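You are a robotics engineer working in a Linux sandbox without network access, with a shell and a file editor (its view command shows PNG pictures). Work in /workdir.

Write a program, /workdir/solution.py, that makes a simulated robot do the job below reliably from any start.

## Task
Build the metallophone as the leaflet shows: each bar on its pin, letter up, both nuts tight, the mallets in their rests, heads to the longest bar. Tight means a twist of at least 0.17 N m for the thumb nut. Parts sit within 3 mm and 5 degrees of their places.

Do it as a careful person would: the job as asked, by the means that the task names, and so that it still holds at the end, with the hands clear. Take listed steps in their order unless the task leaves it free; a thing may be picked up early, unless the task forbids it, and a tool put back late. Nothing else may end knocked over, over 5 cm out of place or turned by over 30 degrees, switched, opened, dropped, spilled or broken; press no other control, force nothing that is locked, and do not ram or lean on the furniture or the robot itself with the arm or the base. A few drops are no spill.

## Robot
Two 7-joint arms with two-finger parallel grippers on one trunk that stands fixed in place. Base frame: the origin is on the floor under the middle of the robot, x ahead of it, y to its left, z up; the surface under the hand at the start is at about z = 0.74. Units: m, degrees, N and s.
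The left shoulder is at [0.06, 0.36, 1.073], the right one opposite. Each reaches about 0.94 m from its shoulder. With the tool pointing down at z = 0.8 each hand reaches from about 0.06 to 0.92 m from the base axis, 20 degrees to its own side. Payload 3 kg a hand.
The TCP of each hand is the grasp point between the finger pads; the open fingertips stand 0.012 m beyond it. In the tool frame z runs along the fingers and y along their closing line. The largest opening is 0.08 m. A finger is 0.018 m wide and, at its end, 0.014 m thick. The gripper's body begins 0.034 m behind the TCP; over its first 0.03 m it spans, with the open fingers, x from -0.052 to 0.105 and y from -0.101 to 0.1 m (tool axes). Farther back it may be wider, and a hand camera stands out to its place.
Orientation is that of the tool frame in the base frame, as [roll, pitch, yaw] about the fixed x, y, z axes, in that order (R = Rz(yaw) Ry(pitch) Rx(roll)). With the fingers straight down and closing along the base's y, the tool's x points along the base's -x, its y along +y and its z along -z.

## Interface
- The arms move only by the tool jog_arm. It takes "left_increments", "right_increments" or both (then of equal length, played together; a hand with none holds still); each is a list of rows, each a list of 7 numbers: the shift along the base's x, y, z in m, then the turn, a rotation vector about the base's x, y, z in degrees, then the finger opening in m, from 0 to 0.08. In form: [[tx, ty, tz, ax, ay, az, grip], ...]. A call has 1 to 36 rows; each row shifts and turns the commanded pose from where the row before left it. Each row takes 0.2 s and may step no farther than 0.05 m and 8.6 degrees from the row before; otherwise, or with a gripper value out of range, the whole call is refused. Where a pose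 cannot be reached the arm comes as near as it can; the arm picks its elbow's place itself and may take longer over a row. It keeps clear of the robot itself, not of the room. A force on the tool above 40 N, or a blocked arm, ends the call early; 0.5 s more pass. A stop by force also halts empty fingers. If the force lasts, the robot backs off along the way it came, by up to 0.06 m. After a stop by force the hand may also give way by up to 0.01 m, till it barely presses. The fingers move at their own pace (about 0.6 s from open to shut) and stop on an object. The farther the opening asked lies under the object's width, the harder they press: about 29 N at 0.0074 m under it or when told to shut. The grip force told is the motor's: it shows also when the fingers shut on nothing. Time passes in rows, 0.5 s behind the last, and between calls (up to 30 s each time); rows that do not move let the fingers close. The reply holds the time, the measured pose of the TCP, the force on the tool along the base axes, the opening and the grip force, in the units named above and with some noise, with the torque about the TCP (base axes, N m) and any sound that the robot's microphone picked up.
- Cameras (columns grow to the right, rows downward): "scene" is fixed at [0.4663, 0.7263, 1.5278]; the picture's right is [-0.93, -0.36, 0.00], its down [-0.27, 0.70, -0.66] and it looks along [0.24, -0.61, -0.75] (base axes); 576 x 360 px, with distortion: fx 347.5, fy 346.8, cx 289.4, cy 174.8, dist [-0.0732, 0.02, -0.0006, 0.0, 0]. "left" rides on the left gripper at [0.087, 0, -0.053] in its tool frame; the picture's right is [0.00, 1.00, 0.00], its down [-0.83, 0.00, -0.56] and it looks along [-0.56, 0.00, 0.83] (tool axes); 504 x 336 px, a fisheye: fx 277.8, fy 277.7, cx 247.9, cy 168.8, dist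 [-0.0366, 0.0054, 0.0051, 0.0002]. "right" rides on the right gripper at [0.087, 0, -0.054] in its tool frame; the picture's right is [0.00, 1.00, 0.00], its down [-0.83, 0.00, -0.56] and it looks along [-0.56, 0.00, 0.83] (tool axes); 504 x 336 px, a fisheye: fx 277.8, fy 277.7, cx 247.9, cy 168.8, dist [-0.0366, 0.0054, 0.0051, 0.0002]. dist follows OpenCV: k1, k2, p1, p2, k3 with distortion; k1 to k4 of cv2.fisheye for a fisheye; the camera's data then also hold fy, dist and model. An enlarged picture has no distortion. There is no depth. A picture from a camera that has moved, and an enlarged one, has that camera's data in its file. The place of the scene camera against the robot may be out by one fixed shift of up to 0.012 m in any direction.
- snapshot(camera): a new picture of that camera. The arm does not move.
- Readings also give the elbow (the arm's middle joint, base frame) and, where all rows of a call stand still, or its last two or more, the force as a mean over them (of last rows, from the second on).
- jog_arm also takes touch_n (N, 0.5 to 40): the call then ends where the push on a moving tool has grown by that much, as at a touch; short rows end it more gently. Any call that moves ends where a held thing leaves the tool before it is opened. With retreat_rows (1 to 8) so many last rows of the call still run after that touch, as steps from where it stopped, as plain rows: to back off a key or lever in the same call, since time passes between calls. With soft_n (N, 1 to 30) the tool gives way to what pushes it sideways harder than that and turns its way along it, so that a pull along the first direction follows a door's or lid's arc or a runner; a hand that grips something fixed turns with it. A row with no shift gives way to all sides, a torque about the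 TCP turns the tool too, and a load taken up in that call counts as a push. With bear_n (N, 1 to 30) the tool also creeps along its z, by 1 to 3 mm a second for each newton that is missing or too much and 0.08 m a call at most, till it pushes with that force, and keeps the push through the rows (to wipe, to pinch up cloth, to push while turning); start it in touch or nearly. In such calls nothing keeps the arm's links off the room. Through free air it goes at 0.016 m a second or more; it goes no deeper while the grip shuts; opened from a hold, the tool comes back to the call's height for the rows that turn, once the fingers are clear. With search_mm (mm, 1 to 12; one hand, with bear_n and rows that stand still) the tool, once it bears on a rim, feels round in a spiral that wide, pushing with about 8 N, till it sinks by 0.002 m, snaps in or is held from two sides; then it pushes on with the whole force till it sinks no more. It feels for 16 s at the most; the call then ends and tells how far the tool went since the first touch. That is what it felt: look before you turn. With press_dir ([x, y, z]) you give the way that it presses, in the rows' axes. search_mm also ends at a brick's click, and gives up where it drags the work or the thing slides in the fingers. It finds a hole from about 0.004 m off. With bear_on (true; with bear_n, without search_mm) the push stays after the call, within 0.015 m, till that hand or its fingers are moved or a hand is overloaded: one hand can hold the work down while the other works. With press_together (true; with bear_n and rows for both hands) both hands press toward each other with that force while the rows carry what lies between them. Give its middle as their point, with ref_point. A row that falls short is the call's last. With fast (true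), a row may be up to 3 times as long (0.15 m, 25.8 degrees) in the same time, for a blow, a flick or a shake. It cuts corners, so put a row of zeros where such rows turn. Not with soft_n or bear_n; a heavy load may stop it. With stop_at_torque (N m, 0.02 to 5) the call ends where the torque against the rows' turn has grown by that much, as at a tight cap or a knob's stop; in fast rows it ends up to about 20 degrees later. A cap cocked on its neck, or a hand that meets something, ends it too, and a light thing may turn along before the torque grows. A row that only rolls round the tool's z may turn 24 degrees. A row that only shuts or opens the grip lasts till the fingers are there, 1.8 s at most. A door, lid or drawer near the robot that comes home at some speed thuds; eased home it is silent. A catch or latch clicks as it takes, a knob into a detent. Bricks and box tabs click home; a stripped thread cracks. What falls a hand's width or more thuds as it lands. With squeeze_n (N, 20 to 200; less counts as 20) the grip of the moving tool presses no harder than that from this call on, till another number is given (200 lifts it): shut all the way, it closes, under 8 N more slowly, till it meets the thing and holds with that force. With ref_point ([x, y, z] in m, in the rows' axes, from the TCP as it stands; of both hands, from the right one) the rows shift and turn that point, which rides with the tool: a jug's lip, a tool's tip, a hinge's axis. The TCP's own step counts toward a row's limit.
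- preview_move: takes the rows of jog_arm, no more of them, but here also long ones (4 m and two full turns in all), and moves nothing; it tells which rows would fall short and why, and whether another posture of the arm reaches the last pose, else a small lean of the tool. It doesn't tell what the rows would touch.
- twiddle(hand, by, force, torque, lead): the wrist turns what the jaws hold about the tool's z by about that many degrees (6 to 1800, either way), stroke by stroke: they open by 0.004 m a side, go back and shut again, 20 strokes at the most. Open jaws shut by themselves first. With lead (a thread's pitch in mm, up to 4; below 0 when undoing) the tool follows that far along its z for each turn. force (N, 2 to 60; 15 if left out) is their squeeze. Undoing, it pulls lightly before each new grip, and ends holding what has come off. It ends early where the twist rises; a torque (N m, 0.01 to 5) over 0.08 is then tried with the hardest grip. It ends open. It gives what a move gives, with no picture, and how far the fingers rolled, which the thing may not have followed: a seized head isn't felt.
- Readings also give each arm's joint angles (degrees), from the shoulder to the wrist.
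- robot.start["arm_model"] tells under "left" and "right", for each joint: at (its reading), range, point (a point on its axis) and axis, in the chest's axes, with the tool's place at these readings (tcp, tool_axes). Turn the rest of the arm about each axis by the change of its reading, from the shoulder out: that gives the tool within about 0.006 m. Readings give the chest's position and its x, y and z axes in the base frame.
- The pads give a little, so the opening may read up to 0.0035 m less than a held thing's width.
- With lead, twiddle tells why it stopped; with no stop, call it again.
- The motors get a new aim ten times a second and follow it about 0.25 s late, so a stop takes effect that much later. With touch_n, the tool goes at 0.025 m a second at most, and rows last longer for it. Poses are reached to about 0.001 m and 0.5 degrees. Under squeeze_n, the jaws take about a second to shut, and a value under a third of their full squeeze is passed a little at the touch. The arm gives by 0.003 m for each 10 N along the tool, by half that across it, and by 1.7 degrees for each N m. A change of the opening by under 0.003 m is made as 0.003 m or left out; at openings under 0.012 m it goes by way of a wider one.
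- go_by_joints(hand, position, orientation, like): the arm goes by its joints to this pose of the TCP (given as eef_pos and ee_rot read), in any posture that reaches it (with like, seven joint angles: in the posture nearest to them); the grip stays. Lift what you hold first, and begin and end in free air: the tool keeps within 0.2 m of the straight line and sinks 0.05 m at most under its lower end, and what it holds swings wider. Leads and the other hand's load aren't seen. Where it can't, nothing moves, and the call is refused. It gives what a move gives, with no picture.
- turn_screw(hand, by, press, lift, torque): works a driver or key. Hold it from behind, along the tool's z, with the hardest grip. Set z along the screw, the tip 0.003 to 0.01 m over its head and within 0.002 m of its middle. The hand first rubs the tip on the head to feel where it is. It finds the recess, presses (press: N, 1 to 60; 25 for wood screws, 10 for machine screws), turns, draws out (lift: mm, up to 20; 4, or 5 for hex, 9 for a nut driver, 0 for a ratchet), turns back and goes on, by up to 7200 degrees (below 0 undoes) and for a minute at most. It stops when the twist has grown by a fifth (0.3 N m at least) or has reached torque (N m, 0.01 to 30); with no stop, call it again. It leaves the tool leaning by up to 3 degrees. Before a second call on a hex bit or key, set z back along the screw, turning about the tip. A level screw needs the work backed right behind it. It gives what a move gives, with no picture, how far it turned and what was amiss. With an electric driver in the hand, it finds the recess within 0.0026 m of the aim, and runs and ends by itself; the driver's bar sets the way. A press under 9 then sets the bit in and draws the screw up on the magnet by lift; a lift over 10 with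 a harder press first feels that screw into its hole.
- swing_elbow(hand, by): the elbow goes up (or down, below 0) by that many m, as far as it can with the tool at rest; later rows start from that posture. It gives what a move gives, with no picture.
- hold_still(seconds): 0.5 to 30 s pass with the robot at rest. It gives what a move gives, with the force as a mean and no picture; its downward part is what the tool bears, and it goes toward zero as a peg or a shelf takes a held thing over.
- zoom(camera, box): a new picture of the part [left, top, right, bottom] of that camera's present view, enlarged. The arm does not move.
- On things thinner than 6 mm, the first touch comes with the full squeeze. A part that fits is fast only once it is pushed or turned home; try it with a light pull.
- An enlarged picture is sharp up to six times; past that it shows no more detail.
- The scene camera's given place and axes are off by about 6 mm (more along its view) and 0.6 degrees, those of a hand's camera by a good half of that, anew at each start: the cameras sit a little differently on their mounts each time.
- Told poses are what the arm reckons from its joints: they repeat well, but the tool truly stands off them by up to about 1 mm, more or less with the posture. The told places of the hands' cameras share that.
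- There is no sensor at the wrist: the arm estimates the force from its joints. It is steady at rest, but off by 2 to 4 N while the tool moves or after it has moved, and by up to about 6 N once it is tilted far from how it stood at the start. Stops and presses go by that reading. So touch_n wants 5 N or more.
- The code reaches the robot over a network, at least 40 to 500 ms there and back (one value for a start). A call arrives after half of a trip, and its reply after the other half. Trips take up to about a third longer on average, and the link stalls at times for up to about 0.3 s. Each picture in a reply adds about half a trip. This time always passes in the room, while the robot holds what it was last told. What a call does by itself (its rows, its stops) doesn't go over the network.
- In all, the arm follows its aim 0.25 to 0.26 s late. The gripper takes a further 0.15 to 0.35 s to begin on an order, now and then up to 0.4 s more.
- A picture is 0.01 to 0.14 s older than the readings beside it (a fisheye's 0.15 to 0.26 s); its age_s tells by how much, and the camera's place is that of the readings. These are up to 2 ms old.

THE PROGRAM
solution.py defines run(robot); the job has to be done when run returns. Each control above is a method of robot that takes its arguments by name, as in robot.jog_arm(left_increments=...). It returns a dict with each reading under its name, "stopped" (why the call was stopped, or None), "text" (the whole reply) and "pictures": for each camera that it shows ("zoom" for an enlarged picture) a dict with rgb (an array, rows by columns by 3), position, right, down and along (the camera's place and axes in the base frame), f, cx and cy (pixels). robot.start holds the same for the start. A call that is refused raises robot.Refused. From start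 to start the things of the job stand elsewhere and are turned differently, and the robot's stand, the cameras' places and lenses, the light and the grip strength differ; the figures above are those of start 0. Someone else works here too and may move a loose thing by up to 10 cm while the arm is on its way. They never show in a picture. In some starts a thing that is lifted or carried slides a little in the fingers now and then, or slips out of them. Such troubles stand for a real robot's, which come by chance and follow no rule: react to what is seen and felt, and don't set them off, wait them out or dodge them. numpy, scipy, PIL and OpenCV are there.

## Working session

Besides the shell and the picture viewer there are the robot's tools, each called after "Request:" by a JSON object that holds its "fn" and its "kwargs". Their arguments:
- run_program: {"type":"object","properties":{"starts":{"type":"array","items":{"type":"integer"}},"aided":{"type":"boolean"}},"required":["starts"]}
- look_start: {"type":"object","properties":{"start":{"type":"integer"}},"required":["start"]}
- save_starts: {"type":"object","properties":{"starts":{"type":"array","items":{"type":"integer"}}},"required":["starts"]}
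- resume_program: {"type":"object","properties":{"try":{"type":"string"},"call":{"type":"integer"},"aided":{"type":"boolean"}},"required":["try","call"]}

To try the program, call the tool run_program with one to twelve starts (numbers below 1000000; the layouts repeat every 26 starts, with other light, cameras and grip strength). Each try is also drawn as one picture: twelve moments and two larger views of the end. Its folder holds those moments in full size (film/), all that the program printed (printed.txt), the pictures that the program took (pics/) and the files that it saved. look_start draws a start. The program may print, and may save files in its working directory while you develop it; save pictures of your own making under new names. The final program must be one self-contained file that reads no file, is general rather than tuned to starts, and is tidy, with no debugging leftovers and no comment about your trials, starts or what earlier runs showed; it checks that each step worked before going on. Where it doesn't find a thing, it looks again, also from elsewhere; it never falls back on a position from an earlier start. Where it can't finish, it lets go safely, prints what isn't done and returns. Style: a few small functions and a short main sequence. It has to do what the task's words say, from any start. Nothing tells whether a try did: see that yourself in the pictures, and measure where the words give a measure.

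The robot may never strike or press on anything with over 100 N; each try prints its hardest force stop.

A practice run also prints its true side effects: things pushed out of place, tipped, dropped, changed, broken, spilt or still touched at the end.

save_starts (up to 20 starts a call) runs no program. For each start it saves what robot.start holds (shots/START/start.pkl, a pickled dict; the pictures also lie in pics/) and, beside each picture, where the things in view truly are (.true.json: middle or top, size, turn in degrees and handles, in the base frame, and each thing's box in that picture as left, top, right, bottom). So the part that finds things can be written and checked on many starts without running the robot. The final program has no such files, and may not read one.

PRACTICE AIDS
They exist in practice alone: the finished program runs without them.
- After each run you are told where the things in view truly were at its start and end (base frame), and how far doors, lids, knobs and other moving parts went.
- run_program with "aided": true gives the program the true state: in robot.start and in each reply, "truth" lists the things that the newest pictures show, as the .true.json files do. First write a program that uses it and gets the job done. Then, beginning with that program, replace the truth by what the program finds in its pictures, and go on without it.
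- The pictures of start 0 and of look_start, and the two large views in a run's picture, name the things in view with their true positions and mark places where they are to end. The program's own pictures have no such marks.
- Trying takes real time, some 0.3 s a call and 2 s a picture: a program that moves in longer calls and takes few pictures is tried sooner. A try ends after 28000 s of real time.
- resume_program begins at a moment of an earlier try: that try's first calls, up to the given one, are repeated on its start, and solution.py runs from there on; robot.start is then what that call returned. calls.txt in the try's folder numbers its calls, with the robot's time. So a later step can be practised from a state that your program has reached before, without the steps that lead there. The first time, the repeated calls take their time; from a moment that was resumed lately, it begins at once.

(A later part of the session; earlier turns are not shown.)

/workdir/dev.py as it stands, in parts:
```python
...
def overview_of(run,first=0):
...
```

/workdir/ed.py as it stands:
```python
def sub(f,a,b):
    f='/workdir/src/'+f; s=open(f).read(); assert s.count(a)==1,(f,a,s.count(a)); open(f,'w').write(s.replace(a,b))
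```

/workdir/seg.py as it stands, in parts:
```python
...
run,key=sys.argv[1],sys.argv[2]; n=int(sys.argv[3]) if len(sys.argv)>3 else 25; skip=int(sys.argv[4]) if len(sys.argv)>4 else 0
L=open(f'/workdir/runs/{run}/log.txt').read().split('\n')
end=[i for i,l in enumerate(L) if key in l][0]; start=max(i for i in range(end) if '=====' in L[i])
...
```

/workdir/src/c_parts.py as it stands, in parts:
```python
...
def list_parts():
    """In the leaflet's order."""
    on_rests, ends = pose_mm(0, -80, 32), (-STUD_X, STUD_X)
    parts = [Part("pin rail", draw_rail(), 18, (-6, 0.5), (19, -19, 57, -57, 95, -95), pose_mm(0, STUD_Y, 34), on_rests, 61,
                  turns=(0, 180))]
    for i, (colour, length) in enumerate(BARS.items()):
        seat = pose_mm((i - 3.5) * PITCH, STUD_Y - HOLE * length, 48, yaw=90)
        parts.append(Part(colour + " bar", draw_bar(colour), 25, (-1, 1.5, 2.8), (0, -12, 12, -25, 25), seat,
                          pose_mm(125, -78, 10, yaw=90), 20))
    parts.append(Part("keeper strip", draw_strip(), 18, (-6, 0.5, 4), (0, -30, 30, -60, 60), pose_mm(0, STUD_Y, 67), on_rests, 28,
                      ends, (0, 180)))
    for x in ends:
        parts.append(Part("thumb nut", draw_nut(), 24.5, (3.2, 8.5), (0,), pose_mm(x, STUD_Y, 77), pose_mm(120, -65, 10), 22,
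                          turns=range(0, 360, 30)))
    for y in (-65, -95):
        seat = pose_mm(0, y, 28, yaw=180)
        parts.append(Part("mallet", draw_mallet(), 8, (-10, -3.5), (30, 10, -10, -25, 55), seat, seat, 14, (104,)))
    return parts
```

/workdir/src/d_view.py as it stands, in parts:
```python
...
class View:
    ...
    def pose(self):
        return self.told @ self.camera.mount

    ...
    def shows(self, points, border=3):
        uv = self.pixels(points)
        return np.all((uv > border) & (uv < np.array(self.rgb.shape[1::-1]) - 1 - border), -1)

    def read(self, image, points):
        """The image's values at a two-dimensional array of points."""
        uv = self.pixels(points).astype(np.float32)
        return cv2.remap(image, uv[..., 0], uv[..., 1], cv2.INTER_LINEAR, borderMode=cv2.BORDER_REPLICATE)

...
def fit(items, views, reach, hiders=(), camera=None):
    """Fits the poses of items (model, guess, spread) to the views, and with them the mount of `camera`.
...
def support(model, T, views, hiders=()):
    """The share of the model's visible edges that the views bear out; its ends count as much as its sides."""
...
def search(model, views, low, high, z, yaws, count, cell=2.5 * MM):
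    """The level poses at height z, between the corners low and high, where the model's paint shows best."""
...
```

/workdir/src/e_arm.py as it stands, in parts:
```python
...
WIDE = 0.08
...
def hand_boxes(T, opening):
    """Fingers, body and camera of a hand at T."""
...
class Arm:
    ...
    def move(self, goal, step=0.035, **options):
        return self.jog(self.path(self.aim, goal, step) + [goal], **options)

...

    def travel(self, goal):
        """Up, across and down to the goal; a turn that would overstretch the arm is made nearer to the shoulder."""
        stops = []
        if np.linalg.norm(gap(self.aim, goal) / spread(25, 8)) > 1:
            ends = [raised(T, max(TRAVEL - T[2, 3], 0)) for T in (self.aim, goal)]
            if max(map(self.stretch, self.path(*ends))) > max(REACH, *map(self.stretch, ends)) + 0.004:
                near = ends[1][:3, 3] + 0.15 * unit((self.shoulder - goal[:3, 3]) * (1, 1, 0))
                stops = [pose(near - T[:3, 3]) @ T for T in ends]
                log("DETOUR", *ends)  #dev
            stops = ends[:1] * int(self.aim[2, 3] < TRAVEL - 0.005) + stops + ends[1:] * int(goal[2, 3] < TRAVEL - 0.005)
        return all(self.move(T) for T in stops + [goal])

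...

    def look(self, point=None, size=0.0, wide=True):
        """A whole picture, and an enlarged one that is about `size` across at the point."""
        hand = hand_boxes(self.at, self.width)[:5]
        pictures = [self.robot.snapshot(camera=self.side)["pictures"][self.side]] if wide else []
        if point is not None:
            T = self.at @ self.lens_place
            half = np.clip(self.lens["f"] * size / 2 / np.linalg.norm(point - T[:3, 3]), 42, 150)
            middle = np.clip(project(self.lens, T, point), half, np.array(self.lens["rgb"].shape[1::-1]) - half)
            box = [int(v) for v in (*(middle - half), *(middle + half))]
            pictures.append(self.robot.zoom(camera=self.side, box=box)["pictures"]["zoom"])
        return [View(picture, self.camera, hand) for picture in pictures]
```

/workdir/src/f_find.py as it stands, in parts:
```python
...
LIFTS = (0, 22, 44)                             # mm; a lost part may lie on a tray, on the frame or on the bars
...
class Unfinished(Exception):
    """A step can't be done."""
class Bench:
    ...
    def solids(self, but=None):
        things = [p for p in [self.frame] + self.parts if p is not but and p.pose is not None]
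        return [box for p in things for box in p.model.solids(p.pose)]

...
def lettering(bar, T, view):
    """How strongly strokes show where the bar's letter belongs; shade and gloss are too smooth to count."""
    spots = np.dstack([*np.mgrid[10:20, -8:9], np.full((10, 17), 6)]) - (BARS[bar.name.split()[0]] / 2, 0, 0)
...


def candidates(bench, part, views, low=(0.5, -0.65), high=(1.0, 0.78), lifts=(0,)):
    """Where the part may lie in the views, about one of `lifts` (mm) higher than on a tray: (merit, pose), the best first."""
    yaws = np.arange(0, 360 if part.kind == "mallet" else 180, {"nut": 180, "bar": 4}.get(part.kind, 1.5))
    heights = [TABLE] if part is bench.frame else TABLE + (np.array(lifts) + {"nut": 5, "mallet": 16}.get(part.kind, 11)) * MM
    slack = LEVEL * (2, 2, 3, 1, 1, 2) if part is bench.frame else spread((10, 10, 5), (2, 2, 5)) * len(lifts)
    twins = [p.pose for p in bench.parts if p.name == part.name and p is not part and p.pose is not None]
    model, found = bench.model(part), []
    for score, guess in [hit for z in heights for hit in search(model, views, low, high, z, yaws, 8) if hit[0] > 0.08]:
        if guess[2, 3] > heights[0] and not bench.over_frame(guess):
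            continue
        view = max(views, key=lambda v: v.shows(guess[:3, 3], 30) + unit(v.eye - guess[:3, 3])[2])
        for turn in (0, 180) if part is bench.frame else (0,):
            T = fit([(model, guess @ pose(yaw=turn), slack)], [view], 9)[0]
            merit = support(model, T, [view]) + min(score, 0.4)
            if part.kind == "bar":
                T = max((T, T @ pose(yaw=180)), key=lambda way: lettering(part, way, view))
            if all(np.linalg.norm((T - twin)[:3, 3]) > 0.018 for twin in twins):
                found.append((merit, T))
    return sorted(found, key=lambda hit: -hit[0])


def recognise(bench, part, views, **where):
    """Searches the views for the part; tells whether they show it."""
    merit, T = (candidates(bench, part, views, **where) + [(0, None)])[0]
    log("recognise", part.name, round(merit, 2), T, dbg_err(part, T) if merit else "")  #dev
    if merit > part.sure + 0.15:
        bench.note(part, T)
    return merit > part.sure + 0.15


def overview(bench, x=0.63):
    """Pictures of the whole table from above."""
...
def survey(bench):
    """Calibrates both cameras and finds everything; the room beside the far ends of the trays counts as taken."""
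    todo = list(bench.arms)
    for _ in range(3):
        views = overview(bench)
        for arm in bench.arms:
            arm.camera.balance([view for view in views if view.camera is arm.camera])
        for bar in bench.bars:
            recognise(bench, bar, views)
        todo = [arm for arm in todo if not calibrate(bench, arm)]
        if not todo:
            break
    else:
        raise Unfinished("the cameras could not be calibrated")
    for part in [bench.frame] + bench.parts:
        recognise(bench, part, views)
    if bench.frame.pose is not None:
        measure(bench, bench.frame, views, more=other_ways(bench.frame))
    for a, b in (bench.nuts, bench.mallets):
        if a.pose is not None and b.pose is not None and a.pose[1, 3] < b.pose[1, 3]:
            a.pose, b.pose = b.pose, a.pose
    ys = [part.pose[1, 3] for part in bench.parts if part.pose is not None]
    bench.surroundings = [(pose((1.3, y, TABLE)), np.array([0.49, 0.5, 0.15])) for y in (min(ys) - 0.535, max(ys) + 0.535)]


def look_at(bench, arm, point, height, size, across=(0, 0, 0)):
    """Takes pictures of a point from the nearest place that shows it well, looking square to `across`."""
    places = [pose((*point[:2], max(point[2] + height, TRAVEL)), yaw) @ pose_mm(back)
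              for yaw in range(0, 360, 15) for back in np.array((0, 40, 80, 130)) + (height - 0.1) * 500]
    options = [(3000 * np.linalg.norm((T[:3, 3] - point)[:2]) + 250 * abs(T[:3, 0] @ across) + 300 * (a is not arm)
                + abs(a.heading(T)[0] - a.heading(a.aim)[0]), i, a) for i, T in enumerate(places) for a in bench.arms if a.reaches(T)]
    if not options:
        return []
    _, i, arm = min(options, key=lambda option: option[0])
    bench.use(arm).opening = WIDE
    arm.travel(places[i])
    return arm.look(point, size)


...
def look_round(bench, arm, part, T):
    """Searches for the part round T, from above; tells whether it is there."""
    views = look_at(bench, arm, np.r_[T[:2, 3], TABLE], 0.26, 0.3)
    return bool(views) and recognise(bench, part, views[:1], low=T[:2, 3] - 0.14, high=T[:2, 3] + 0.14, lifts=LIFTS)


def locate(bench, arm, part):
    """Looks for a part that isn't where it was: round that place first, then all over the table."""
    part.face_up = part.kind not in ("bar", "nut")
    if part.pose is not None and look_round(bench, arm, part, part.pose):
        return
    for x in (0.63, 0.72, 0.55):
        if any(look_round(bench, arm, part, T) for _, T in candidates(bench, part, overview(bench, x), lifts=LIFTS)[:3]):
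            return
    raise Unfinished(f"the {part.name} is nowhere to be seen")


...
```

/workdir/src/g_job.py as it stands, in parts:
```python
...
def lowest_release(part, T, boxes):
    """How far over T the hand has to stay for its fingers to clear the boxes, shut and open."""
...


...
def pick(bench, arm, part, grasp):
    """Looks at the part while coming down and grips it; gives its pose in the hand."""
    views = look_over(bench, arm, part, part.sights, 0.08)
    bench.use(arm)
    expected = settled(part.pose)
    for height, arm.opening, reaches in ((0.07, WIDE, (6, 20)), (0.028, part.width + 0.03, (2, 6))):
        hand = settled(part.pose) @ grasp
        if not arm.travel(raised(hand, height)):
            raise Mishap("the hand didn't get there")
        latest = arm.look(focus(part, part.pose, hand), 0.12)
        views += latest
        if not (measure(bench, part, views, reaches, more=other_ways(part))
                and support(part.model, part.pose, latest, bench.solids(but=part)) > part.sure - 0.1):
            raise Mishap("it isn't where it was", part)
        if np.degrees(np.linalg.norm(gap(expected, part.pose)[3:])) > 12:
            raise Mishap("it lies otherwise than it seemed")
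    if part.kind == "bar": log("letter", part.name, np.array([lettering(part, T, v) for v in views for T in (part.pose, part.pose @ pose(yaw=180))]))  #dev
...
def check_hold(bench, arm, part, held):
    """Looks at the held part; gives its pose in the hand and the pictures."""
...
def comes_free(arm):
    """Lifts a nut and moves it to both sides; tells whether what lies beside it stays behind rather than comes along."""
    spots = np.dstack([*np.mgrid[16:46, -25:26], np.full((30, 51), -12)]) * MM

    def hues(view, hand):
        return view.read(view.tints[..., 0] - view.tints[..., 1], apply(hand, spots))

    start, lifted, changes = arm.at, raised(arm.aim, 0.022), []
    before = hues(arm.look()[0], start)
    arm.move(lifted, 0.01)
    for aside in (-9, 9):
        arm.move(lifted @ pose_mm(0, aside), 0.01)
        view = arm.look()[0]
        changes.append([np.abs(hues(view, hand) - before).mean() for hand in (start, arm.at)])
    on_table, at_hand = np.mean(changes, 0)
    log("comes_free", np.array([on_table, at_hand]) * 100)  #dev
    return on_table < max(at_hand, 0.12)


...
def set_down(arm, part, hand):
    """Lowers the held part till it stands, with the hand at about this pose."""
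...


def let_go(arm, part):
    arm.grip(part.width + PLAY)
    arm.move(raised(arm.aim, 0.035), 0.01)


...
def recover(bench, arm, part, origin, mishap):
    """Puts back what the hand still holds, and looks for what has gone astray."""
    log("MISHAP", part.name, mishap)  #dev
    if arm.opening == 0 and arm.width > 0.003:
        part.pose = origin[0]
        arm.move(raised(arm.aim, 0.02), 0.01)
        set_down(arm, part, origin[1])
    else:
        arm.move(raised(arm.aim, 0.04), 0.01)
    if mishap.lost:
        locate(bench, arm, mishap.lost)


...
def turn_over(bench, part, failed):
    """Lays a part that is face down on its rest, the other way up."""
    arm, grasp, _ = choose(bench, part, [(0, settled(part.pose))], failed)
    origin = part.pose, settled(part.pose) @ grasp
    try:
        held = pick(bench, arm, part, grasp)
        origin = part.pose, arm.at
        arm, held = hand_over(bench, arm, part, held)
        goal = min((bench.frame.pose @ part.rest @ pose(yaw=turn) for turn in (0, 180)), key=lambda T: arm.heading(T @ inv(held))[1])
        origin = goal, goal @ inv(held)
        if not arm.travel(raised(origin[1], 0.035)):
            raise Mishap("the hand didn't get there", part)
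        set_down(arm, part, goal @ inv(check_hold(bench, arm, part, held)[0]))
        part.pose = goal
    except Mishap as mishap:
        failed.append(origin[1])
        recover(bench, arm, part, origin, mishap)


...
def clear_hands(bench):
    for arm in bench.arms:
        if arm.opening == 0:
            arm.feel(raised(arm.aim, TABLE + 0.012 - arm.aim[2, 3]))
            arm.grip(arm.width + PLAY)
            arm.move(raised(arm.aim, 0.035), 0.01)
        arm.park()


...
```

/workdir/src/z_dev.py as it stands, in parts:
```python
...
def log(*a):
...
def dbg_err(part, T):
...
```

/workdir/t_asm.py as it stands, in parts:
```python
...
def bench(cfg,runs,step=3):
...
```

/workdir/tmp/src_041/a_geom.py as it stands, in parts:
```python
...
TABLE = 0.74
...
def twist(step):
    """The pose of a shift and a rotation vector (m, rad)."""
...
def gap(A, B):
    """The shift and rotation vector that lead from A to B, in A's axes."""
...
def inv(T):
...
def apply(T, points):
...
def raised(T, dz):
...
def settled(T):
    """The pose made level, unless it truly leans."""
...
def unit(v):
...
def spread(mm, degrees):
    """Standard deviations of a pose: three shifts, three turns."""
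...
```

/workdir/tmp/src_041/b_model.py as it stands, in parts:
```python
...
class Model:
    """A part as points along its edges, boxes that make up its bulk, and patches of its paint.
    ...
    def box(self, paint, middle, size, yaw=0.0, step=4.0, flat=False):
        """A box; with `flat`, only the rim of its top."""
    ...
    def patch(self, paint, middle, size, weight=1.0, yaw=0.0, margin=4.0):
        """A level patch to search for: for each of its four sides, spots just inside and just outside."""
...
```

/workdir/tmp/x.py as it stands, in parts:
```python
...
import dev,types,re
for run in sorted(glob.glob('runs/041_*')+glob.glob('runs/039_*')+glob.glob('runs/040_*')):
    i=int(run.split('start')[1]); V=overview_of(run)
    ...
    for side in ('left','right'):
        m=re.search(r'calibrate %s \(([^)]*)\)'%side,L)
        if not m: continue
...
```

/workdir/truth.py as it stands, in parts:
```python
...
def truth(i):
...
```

```bash
cd /workdir && cat > tmp/e.py <<'E'
from ed import sub
sub('g_job.py','max(at_hand, 0.12)','max(at_hand, 0.16)')
sub('c_parts.py','(0, -12, 12, -25, 25), seat','(0, -12, 12, -25, 25, -42, 42), seat')
# two views for a lost part
sub('f_find.py','''    """Where the part may lie in the views, about one of `lifts` (mm) higher than on a tray: (merit, pose), the best first."""''',
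'''    """Where the part may lie in the views, about one of `lifts` (mm) higher than on a tray: (merit, pose), the best first.

    Where its height is open, it is fitted to two views.
    """''')
sub('f_find.py','''        view = max(views, key=lambda v: v.shows(guess[:3, 3], 30) + unit(v.eye - guess[:3, 3])[2])
        for turn in (0, 180) if part is bench.frame else (0,):
            T = fit([(model, guess @ pose(yaw=turn), slack)], [view], 9)[0]
            merit = support(model, T, [view]) + min(score, 0.4)
            if part.kind == "bar":
                T = max((T, T @ pose(yaw=180)), key=lambda way: lettering(part, way, view))
''','''        steepest = sorted(views, key=lambda v: -unit(v.eye - guess[:3, 3])[2] - v.shows(guess[:3, 3], 30))[:min(len(lifts), 2)]
        for turn in (0, 180) if part is bench.frame else (0,):
            T = fit([(model, guess @ pose(yaw=turn), slack)], steepest, 9)[0]
            merit = support(model, T, steepest) + min(score, 0.4)
            if part.kind == "bar":
                T = max((T, T @ pose(yaw=180)), key=lambda way: lettering(part, way, steepest[0]))
''')
sub('f_find.py','''def recognise(bench, part, views, **where):
    """Searches the views for the part; tells whether they show it."""
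    merit, T = (candidates(bench, part, views, **where) + [(0, None)])[0]
''','''def recognise(bench, part, found):
    """Takes down the best of the part's candidates; tells whether that is good enough."""
    merit, T = max(found, key=lambda hit: hit[0], default=(0, None))
''')
sub('f_find.py','recognise(bench, bar, views)','recognise(bench, bar, candidates(bench, bar, views))')
sub('f_find.py','        recognise(bench, part, views)\n','        recognise(bench, part, candidates(bench, part, views))\n')
sub('f_find.py','''    """Searches for the part round T, from above; tells whether it is there."""
    views = look_at(bench, arm, np.r_[T[:2, 3], TABLE], 0.26, 0.3)
    return bool(views) and recognise(bench, part, views[:1], low=T[:2, 3] - 0.14, high=T[:2, 3] + 0.14, lifts=LIFTS)
''','''    """Candidates for the part round T, as seen from two places above."""
    spots = [np.r_[T[:2, 3], TABLE] + side * np.array([0.04, 0.05, 0]) for side in (-1, 1)]
    views = [view for spot in spots for view in look_at(bench, arm, spot, 0.24)]
    found = candidates(bench, part, views, T[:2, 3] - 0.14, T[:2, 3] + 0.14, LIFTS) if views else []
    for m, G in found[:2]: log("  round", round(m, 2), G, dbg_err(part, G))  #dev
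    return found
''')
sub('f_find.py','''    """Looks for a part that isn't where it was: round that place first, then all over the table."""
    part.face_up = part.kind not in ("bar", "nut")
    if part.pose is not None and look_round(bench, arm, part, part.pose):
        return
    for x in (0.63, 0.72, 0.55):
        if any(look_round(bench, arm, part, T) for _, T in candidates(bench, part, overview(bench, x), lifts=LIFTS)[:3]):
            return
    raise Unfinished(f"the {part.name} is nowhere to be seen")
''','''    """Looks for a part that has gone astray: round its last place, and all over the table till the find is a clear one."""
    part.face_up = part.kind not in ("bar", "nut")
    found = [] if part.pose is None else look_round(bench, arm, part, part.pose)
    for x, clear in ((0.63, 0.9), (0.72, 0.75), (0.55, 0.65)):
        if all(merit < clear for merit, _ in found):
            for _, T in candidates(bench, part, overview(bench, x), lifts=LIFTS)[:2]:
                found += look_round(bench, arm, part, T)
    if not recognise(bench, part, found):
        raise Unfinished(f"the {part.name} is nowhere to be seen")
''')
sub('f_find.py','def look_at(bench, arm, point, height, size, across=(0, 0, 0)):','def look_at(bench, arm, point, height, size=0.0, across=(0, 0, 0)):')
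sub('e_arm.py','''    def look(self, point=None, size=0.0, wide=True):
        """A whole picture, and an enlarged one that is about `size` across at the point."""
        hand = hand_boxes(self.at, self.width)[:5]
        pictures = [self.robot.snapshot(camera=self.side)["pictures"][self.side]] if wide else []
        if point is not None:
''','''    def look(self, point=None, size=0.0):
        """A whole picture; with `size`, also an enlarged one that is about that much across at the point."""
        hand = hand_boxes(self.at, self.width)[:5]
        pictures = [self.robot.snapshot(camera=self.side)["pictures"][self.side]]
        if size:
''')
# guarded approach
sub('e_arm.py','def travel(self, goal):','def travel(self, goal, **options):')
sub('e_arm.py','return all(self.move(T) for T in stops + [goal])','return all(self.move(T) for T in stops) and self.move(goal, **options)')
sub('g_job.py','''    for height, arm.opening, reaches in ((0.07, WIDE, (6, 20)), (0.028, part.width + 0.03, (2, 6))):
        hand = settled(part.pose) @ grasp
        if not arm.travel(raised(hand, height)):
''','''    for height, arm.opening, reaches, go in ((0.07, WIDE, (6, 20), arm.travel), (0.028, part.width + 0.03, (2, 6), arm.feel)):
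        hand = settled(part.pose) @ grasp
        if not go(raised(hand, height)):
''')
sub('e_arm.py','def travel(self, goal, **options):','def travel(self, goal):')
sub('e_arm.py','return all(self.move(T) for T in stops) and self.move(goal, **options)','return all(self.move(T) for T in stops + [goal])')
# laying down with the fingers clear
sub('g_job.py','''def let_go(arm, part):''','''def lay_down(bench, arm, part, held, goal):
    """Sets the held part down at the goal on the frame, with the fingertips just clear."""
    hand = goal @ inv(check_hold(bench, arm, part, held)[0])
    set_down(arm, part, raised(hand, lowest_release(part, hand, bench.solids(but=part))))


def let_go(arm, part):''')
sub('g_job.py','''        set_down(arm, part, goal @ inv(check_hold(bench, arm, part, held)[0]))
        part.pose = goal''','''        lay_down(bench, arm, part, held, goal)
        part.pose = goal''')
sub('g_job.py','''                set_down(arm, part, goal @ inv(check_hold(bench, arm, part, held)[0]))''','''                lay_down(bench, arm, part, held, goal)''')
# look first where it slipped
sub('g_job.py','''    else:
        arm.move(raised(arm.aim, 0.04), 0.01)
    if mishap.lost:''','''    else:
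        if arm.opening == 0:
            part.pose = pose(arm.at[:3, 3])
        arm.move(raised(arm.aim, 0.04), 0.01)
    if mishap.lost:''')
E
python3 - < tmp/e.py; grep -n "look(" src/*.py | grep -v "def look"; sh mk.sh
```

```text
src/f_find.py:158:            views += arm.look()
src/f_find.py:172:        views += arm.look(middle[:3, 3], 0.15)
src/f_find.py:217:    return arm.look(point, size)
src/g_job.py:83:        latest = arm.look(focus(part, part.pose, hand), 0.12)
src/g_job.py:119:    views = arm.look(focus(part, part.pose, arm.at), 0.12)
src/g_job.py:153:    before = hues(arm.look()[0], start)
src/g_job.py:157:        view = arm.look()[0]
```

```bash
cd /workdir && cat > tmp/x3.py <<'E'
from refit import *
import re,types
def draw_tray(h=14):
    m = Model()
    m.box("grey", (0, 0, h/2), (385, 215, h), step=8, flat=True)
    m.boxes=[]
    m.patch("grey", (0, 0, h), (385, 215), margin=8)
    return m
ims=[]
for run in sorted(glob.glob('runs/041_*')+glob.glob('runs/044_*')):
    i=int(run.split('start')[1]); V=overview_of(run)
    L=open(run+'/log.txt').read()
    for side in ('left','right'):
        m=re.search(r'calibrate %s \(([^)]*)\)'%side,L)
        (V[0] if side=='left' else V[-1]).camera.mount=twist(np.array(m.group(1).split(),float)*spread(1,1))
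    TT=[t for t in truth(i%26)]
    G=[pose((*t['centre'][:2],TABLE),t['yaw']+90) for t in TT if 'tray' in t['name']]
    G=sorted(G,key=lambda T:-T[1,3])
    rel=[]
    for g in G:
        bars=[t['centre'] for t in TT if 'bar' in t['name'] and abs(t['centre'][1]-g[1,3])<0.12]
        rel.append((apply(inv(g),np.mean(bars,0))[:2]*1000).round().tolist() + [len(bars)])
    m=draw_tray(); out=[]
    for lo,hi in (((0.66,0.2),(0.86,0.6)),((0.66,-0.45),(0.86,-0.05))):
        sc,T=search(m,V,lo,hi,TABLE,np.arange(-10,10.1,1.5),1)[0]
        T2=fit([(m,T,spread((8,8,3),(0.03,0.03,2)))],V,9)[0]
        g=min(G,key=lambda g:np.linalg.norm((g-T2)[:2,3]))
        out.append((round(float(sc),2),(gap(g,T2)/spread(1,1))[[0,1,2,5]].round(1).tolist(),round(support(m,T2,V),2)))
    print(i,rel,out,flush=True)
E
python3 - < tmp/x3.py | sed 's/np.float64//g'
```

```text
26 [[-0.0, 47.0, 4]] [(0.22, [11.8, 514.2, 0.8, -6.7], (0.28)), (0.53, [1.6, -0.4, -4.7, 0.3], (0.8))]
27 [[-1.0, 47.0, 4]] [(0.37, [9.2, 544.8, -3.1, -0.5], (0.39)), (0.56, [-2.0, -1.4, -4.3, -0.2], (0.76))]
28 [[-0.0, -47.0, 4]] [(0.22, [3.0, -87.2, -2.3, 2.3], (0.26)), (0.51, [-6.0, -647.3, -6.2, 1.0], (0.79))]
29 [[1.0, -47.0, 4]] [(0.28, [1.2, -88.3, -0.0, 2.4], (0.28)), (0.23, [-11.6, -651.0, -6.0, -3.5], (0.88))]
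30 [[-0.0, 47.0, 4]] [(0.24, [26.2, 646.9, -4.0, -2.3], (0.61)), (0.51, [-0.0, 1.5, -5.3, 0.3], (0.61))]
31 [[0.0, 47.0, 4]] [(0.34, [-0.0, 644.8, -4.2, -0.3], (0.71)), (0.43, [-0.6, -2.1, -7.2, -0.7], (0.52))]
32 [[0.0, 47.0, 4]] [(0.15, [-8.5, 532.6, -0.6, -5.8], (0.19)), (0.41, [0.2, -1.2, -6.9, -0.3], (0.7))]
33 [[1.0, 46.0, 4]] [(0.29, [18.8, 649.6, -3.0, -0.0], (0.76)), (0.58, [1.2, 0.7, -3.8, -0.3], (0.7))]
34 [[-0.0, -47.0, 4]] [(0.24, [-11.1, -160.9, -2.3, -7.9], (0.24)), (0.54, [2.6, -647.4, -6.7, -0.2], (0.72))]
35 [[1.0, -47.0, 4]] [(0.25, [0.3, -0.8, -3.8, -0.2], (0.74)), (0.38, [-1.8, -655.9, -6.2, -2.6], (0.68))]
36 [[1.0, 47.0, 4]] [(0.37, [22.0, 635.2, -3.9, -0.9], (0.7)), (0.47, [0.0, -0.2, -4.1, -0.5], (0.59))]
43 [[-0.0, 47.0, 4]] [(0.21, [-22.7, 565.2, -0.1, -7.6], (0.3)), (0.2, [-2.1, -1.6, -3.5, -0.6], (0.45))]
1 [[-1.0, 47.0, 4]] [(0.33, [9.1, 543.2, -4.1, -1.1], (0.35)), (0.54, [0.7, -2.0, -4.8, 0.1], (0.67))]
12 [[-0.0, 48.0, 4]] [(0.27, [3.1, 656.3, -3.1, -1.2], (0.66)), (0.34, [0.8, -1.0, -7.3, -0.3], (0.56))]
14 [[-0.0, 48.0, 4]] [(0.24, [5.7, 616.4, -3.8, 1.1], (0.27)), (0.5, [1.8, -0.2, -6.0, 0.3], (0.72))]
2 [[-0.0, -47.0, 4]] [(0.23, [2.4, -83.5, -2.5, 3.4], (0.25)), (0.46, [-4.6, -645.3, -6.0, 1.4], (0.7))]
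20 [[0.0, 47.0, 4]] [(0.34, [27.0, 638.9, -3.7, -2.1], (0.76)), (0.43, [-0.6, -1.3, -5.3, -0.4], (0.67))]
22 [[1.0, 47.0, 4]] [(0.24, [23.8, 652.6, -4.1, -1.4], (0.51)), (0.46, [1.0, -1.0, -6.6, -1.0], (0.61))]
24 [[-0.0, 48.0, 4]] [(0.2, [27.7, 502.9, -0.9, 5.0], (0.23)), (0.5, [0.8, 0.5, -6.9, -0.2], (0.73))]
25 [[-0.0, 47.0, 4]] [(0.27, [6.7, 646.7, -3.5, -1.2], (0.65)), (0.48, [0.6, -2.4, -6.0, 0.0], (0.73))]
27 [[-1.0, 47.0, 4]] [(0.36, [8.3, 544.2, -2.3, -0.7], (0.36)), (0.55, [-1.9, -1.3, -4.3, -0.2], (0.84))]
3 [[1.0, -47.0, 4]] [(0.26, [3.4, -87.1, 0.4, 2.8], (0.27)), (0.25, [-10.7, -650.9, -4.6, -3.8], (0.67))]
6 [[0.0, 47.0, 4]] [(0.15, [-15.4, 531.4, 0.6, -6.3], (0.21)), (0.4, [-2.6, 0.2, -6.1, 0.1], (0.71))]
8 [[-0.0, -47.0, 4]] [(0.22, [-11.4, -156.4, -4.6, -6.8], (0.24)), (0.54, [1.2, -645.8, -5.1, -0.1], (0.51))]
```

```bash
cd /workdir && ls && cat mk.sh && wc -l src/*.py && ls runs 2>/dev/null | tail -5
```

```text
cal0.py
cal1.py
cal2.py
col0.py
dev.py
dims.py
dims2.py
ed.py
exp.sh
lib0.py
mk.sh
mont.py
pics
probe.py
refit.py
res.sh
runs
seg.py
shots
show.py
solution.py
src
start0
stats.py
summ.sh
t1.py
t_asm.py
t_choose.py
t_edges.py
t_find.py
t_fit.py
t_frame.py
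t_mal.py
t_plan.py
t_rec.py
t_search.py
t_stud.py
t_sup.py
tmp
truth.py
vis0.py
wide.py
cd /workdir; cat src/[a-z]_*.py > solution.py; python3 -m pyflakes solution.py 2>/dev/null; python3 -c "import ast;ast.parse(open('solution.py').read())"
   80 src/a_geom.py
  106 src/b_model.py
  126 src/c_parts.py
  211 src/d_view.py
  159 src/e_arm.py
  271 src/f_find.py
  448 src/g_job.py
   74 src/z_dev.py
 1475 total
044_start25
044_start27
044_start3
044_start6
044_start8
```

```bash
cd /workdir && cat src/a_geom.py src/b_model.py src/c_parts.py
```

```text
"""Builds the metallophone as its leaflet shows, with the two hand cameras as the only sensors of place.

Every part is an edge model that is fitted to pictures. A part's own axes are: x along it (toward
a bar's hole or a mallet's head), z up, origin in the middle of its underside. Poses are 4 x 4
matrices in the base frame, in metres; the drawings of the parts are in millimetres.
"""
from contextlib import suppress
from itertools import product

import cv2
import numpy as np
from scipy.spatial.transform import Rotation

MM = 1e-3
TABLE = 0.74
UP = np.array([0.0, 0.0, 1.0])


# ---------------------------------------------------------------- poses

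def pose(at=(0, 0, 0), yaw=0.0, pitch=0.0, roll=0.0):
    T = np.eye(4)
    T[:3, :3] = Rotation.from_euler("xyz", [roll, pitch, yaw], degrees=True).as_matrix()
    T[:3, 3] = at
    return T


def pose_mm(x=0.0, y=0.0, z=0.0, **turn):
    return pose(np.array([x, y, z]) * MM, **turn)


def twist(step):
    """The pose of a shift and a rotation vector (m, rad)."""
    T = pose(step[:3])
    T[:3, :3] = Rotation.from_rotvec(step[3:]).as_matrix()
    return T


def gap(A, B):
    """The shift and rotation vector that lead from A to B, in A's axes."""
    D = inv(A) @ B
    return np.r_[D[:3, 3], Rotation.from_matrix(D[:3, :3]).as_rotvec()]


def inv(T):
    return np.linalg.inv(T)


def apply(T, points):
    return np.asarray(points) @ T[:3, :3].T + T[:3, 3]


def raised(T, dz):
    return pose((0, 0, dz)) @ T


def yaw_of(T):
    return np.degrees(np.arctan2(T[1, 0], T[0, 0]))


def tilt_of(T):
    return np.degrees(np.arccos(np.clip(T[2, 2], -1, 1)))


def settled(T):
    """The pose made level, unless it truly leans."""
    return pose(T[:3, 3], yaw_of(T)) if tilt_of(T) < 4 else T


def wrap(angle):
    return (angle + 180) % 360 - 180


def unit(v):
    return v / (np.linalg.norm(v, axis=-1, keepdims=True) + 1e-12)


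def spread(mm, degrees):
    """Standard deviations of a pose: three shifts, three turns."""
    return np.r_[np.broadcast_to(mm, 3) * MM, np.radians(np.broadcast_to(degrees, 3))]


# ---------------------------------------------------------------- drawings of the parts

class Model:
    """A part as points along its edges, boxes that make up its bulk, and patches of its paint.

    An edge row holds: place, tangent, radius (of a round body's outline), the normals of the face
    that the edge bounds and of the face beyond it. `paint` tells the colour inside each edge.
    """

    def __init__(self):
        self.rows, self.paint, self.boxes, self.patches = np.zeros((0, 13)), np.zeros(0, object), [], []

    def add(self, paint, place, tangent, radius=0.0, face=(0, 0, 0), beyond=(0, 0, 0)):
        place = np.atleast_2d(place) * MM
        columns = [np.broadcast_to(v, (len(place), n)) for v, n in
                   ((unit(np.asarray(tangent, float)), 3), (radius * MM, 1), (face, 3), (beyond, 3))]
        self.rows = np.vstack([self.rows, np.hstack([place] + columns)])
        self.paint = np.r_[self.paint, [paint] * len(place)]

    def line(self, paint, a, b, step, **more):
        a, b = np.asarray(a, float), np.asarray(b, float)
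        n = max(4, round(np.linalg.norm(b - a) / step))
        self.add(paint, a + np.outer((np.arange(n) + 0.5) / n, b - a), b - a, **more)

    def solid(self, middle, size, yaw=0.0):
        self.boxes.append((pose_mm(*middle, yaw=yaw), np.array(size) * MM / 2))

    def box(self, paint, middle, size, yaw=0.0, step=4.0, flat=False):
        """A box; with `flat`, only the rim of its top."""
        self.solid(middle, size, yaw)
        axes = pose(yaw=yaw)[:3, :3].T
        sides = [(s * axes[i], size[i] / 2, i) for i in range(3) for s in (1, -1)]
        for face, depth, i in sides[4:5] if flat else sides:
            for beyond, width, j in sides:
                if i != j:
                    centre = middle + face * depth + beyond * width
                    half = np.cross(face, beyond) * size[3 - i - j] / 2
                    self.line(paint, centre - half, centre + half, step, face=face, beyond=-face if flat else beyond)

    def circle(self, paint, middle, radius, count=16, rim=None):
        """A level circle: a hole, or the "top" or "foot" rim of a cylinder."""
        turn = (np.arange(count) + 0.5) * 2 * np.pi / count
        out = np.c_[np.cos(turn), np.sin(turn), 0 * turn]
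        face, beyond = {None: (UP, -UP), "top": (UP, out), "foot": (out, -UP)}[rim]
        self.add(paint, middle + radius * out, np.cross(UP, out), face=face, beyond=beyond)

    def rod(self, paint, a, b, radius, step):
        self.line(paint, a, b, step, radius=radius)
        self.line(paint, b, a, step, radius=radius)

    def post(self, paint, x, y, foot, shoulder, tip, radius):
        """An upright cylinder with a tapered tip."""
        self.rod(paint, (x, y, foot), (x, y, shoulder), radius, 2.0)
        self.circle(paint, (x, y, foot), radius, 12, "foot")
        self.solid((x, y, (foot + tip) / 2), (1.4 * radius, 1.4 * radius, tip - foot))

    def ball(self, paint, middle, radius, count=32):
        turn = np.arange(count) * 2 * np.pi / count
        self.add(paint, np.tile(middle, (count, 1)), np.c_[np.cos(turn), np.sin(turn), 0 * turn], radius)
        self.solid(middle, [1.4 * radius] * 3)

    def patch(self, paint, middle, size, weight=1.0, yaw=0.0, margin=4.0):
        """A level patch to search for: for each of its four sides, spots just inside and just outside."""
        inner, outer = np.maximum(np.array(size) / 2 - margin, 1.5), np.array(size) / 2 + margin
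        long, short = np.linspace(-1, 1, 3 + int(size[0] ** 0.5 / 2)) * inner[0], np.array([-1, 0, 1]) * inner[1]
        sides = ([[[(x, s * edge[1], 0) for x in long] for edge in (inner, outer)] for s in (-1, 1)]
                 + [[[(s * edge[0], y, 0) for y in short] for edge in (inner, outer)] for s in (-1, 1)])
        T = pose_mm(*middle, yaw=yaw)
        self.patches.append((paint, T[2, 3], weight, [apply(T, np.array(side) * MM) for side in sides]))

    def solids(self, T):
        return [(T @ box, half) for box, half in self.boxes]

    def join(self, other, T):
        """Takes in another model that stands at T."""
        rows = other.rows.copy()
        for i in (0, 3, 7, 10):
            rows[:, i:i + 3] = rows[:, i:i + 3] @ T[:3, :3].T + T[:3, 3] * (i == 0)
        self.rows, self.paint = np.vstack([self.rows, rows]), np.r_[self.paint, other.paint]
        self.boxes += other.solids(T)

    def edges(self, T, view, hiders=()):
        """The edge points that show in the view: place, outward direction, paint, and whether on the outline."""
        R, eye = T[:3, :3].T, view.eye
        place, tangent = apply(T, self.rows[:, :3]), self.rows[:, 3:6] @ R
        sight = unit(place - eye)
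        out = unit(np.cross(sight, tangent))
        place = place + out * self.rows[:, 6:7]
        shows = view.shows(place, 6) & (np.sum(self.rows[:, 7:10] @ R * sight, 1) <= 0)
        outline = np.sum(self.rows[:, 10:13] @ R * sight, 1) >= 0
        for boxes, margin in ((view.hand, 2.0), (self.solids(T), -0.3), (hiders, 1.0)):
            shows[shows] = ~hidden(place[shows], eye, boxes, margin * MM)
        return place[shows], out[shows], self.paint[shows], outline[shows]


def hidden(points, eye, boxes, margin):
    """Whether the line from `eye` to each point runs through one of the boxes."""
    hit = np.zeros(len(points), bool)
    for T, half in boxes:
        start, ray = (eye - T[:3, 3]) @ T[:3, :3], (points - eye) @ T[:3, :3] + 1e-12
        a, b = (-half - margin - start) / ray, (half + margin - start) / ray
        enter, leave = np.minimum(a, b).max(1), np.maximum(a, b).min(1)
        hit |= (enter < leave) & (enter < 1) & (leave > 0)
    return hit


BARS = dict(red=150.0, orange=141.4, yellow=134.2, green=130.0, teal=122.6, blue=116.0, purple=109.0, white=106.0)
HOLE = 0.276                    # a bar's hole lies this share of its length from its middle
PITCH, STUD_X, STUD_Y = 38.0, 170.0, 72.0
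WALL_Y, WALL_SLOPE = 1.3, 0.091  # the frame's slanting front wall
WALL_YAW = np.degrees(np.arctan(WALL_SLOPE))


def draw_frame():
    """x runs from the longest bar's end to the shortest's, y toward the studs."""
    m = Model()
    m.box("wood", (0, 0, 5), (370, 220, 10), step=8)
    m.box("wood", (0, STUD_Y, 22), (370, 22, 24), step=8)
    m.box("wood", (0, WALL_Y, 27.5), (370, 14, 35), WALL_YAW, step=12, flat=True)
    m.box("felt", (0, WALL_Y, 46.5), (321.3, 10, 3), WALL_YAW, flat=True)
    for x in np.arange(-4, 5) * PITCH:
        m.post("black", x, WALL_Y + WALL_SLOPE * x, 48, 56, 60, 3.9)
    for end in (-1, 1):
        m.solid((end * 179, 35 + end * 8, 25), (12, 70 - end * 16, 30))
        m.solid((end * STUD_X, STUD_Y, 61.5), (4.2, 4.2, 55))
        m.rod("steel", (end * STUD_X, STUD_Y, 50), (end * STUD_X, STUD_Y, 87), 3.0, 2.0)
    for x in (-85, 50):
        m.box("wood", (x, -80, 17), (10, 58.8, 14), step=6)
        for y, width in ((-104.6, 5.5), (-80, 16.7), (-55.4, 5.5)):
            m.box("wood", (x, y, 28), (10, width, 8), flat=True)
    m.patch("wood", (0, 0, 15), (370, 220), 0.5, margin=14)
    m.patch("felt", (0, WALL_Y, 48), (321, 10), 0.5, WALL_YAW)
    return m


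def draw_rail():
    m = Model()
    m.box("wood", (0, 0, 5.4), (312, 18, 10.8))
    m.box("felt", (0, 0, 12.4), (312, 12, 3.2), flat=True)
    for end in (-1, 1):
        m.box("wood", (end * STUD_X, 0, 16.5), (28, 18, 33))
        m.circle("black", (end * STUD_X, 0, 33), 3.75)
        m.patch("wood", (end * STUD_X, 0, 28), (28, 18), 0.2)
    for x in (np.arange(8) - 3.5) * PITCH:
        m.post("black", x, 0, 14, 26, 29.5, 2.0)
    m.patch("felt", (0, 0, 14), (312, 12), 0.6)
    return m


def draw_strip():
    m = Model()
    m.box("walnut", (0, 0, 5), (368, 18, 10))
    for end in (-1, 1):
        m.circle("black", (end * STUD_X, 0, 10), 3.75)
    m.patch("walnut", (0, 0, 10), (368, 18))
    return m


def draw_bar(colour):
    m, length = Model(), BARS[colour]
    m.box(colour, (0, 0, 3), (length, 25, 6), step=3)
    m.circle("hole", (HOLE * length, 0, 6), 3.13)
    m.patch(colour, (0, 0, 6), (length, 25), margin=3.5)
    return m


def draw_nut(collar_up=False):
    """A twelve-sided disc on a collar, which shows only if it is on top."""
    m = Model()
    m.circle("brass", (0, 0, 13), 12.3, 36, "top")
    m.circle("brass", (0, 0, 3.9), 12.3, 36, "foot")
    m.circle("hole", (0, 0, 13 + 3.9 * collar_up), 3.2)
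    m.solid((0, 0, 8.45), (17, 17, 9.1))
    m.patch("brass", (0, 0, 10), (20, 20), margin=5)
    return m


def draw_mallet():
    """The origin lies on the shaft's axis."""
    m = Model()
    m.rod("birch", (-115, 0, 0), (92, 0, 0), 4.0, 4.0)
    m.line("birch", (-115, 2, 3.7), (-115, -2, 3.7), 1.0)
    m.solid((-11.5, 0, 0), (207, 5.6, 5.6))
    m.ball("red", (104, 0, 0), 11.0)
    m.patch("red", (104, 0, 0), (19, 19), 0.6, margin=5)
    m.patch("birch", (-11, 0, 0), (208, 8), 0.4)
    return m


def draw_stud():
    m = Model()
    m.rod("steel", (0, 0, 1), (0, 0, 9.5), 3.05, 1.0)
    m.circle("steel", (0, 0, 0), 3.05, 16, "foot")
    m.circle("steel", (0, 0, 12), 2.0, 16, "top")
    return m


class Part:
    """A part: how it is held, where it belongs on the frame, and where it was last seen.

    Lengths are in mm. The fingertips go down to one of the heights `tips` at one of the places `holds`
    along it, the best first. It is lined up `hover` over its seat. `rest` is a place on the frame that
    both hands reach, `sights` are places along it that want a close look, `turns` leave it looking the same.
    """

    def __init__(self, name, model, width, tips, holds, seat=None, rest=None, hover=0, sights=(), turns=(0,)):
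        self.name, self.model, self.width, self.tips, self.holds = name, model, width * MM, tips, holds
        self.seat, self.rest, self.hover, self.sights, self.turns = seat, rest, hover * MM, sights, turns
        self.kind, self.pose, self.seated, self.face_up = name.split()[-1], None, False, True
        self.sure = 0.4 if self.kind in ("frame", "strip") else 0.5     # the least support of a true fit; their edges are faint


def list_parts():
    """In the leaflet's order."""
    on_rests, ends = pose_mm(0, -80, 32), (-STUD_X, STUD_X)
    parts = [Part("pin rail", draw_rail(), 18, (-6, 0.5), (19, -19, 57, -57, 95, -95), pose_mm(0, STUD_Y, 34), on_rests, 61,
                  turns=(0, 180))]
    for i, (colour, length) in enumerate(BARS.items()):
        seat = pose_mm((i - 3.5) * PITCH, STUD_Y - HOLE * length, 48, yaw=90)
        parts.append(Part(colour + " bar", draw_bar(colour), 25, (-1, 1.5, 2.8), (0, -12, 12, -25, 25, -42, 42), seat,
                          pose_mm(125, -78, 10, yaw=90), 20))
    parts.append(Part("keeper strip", draw_strip(), 18, (-6, 0.5, 4), (0, -30, 30, -60, 60), pose_mm(0, STUD_Y, 67), on_rests, 28,
                      ends, (0, 180)))
    for x in ends:
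        parts.append(Part("thumb nut", draw_nut(), 24.5, (3.2, 8.5), (0,), pose_mm(x, STUD_Y, 77), pose_mm(120, -65, 10), 22,
                          turns=range(0, 360, 30)))
    for y in (-65, -95):
        seat = pose_mm(0, y, 28, yaw=180)
        parts.append(Part("mallet", draw_mallet(), 8, (-10, -3.5), (30, 10, -10, -25, 55), seat, seat, 14, (104,)))
    return parts
```

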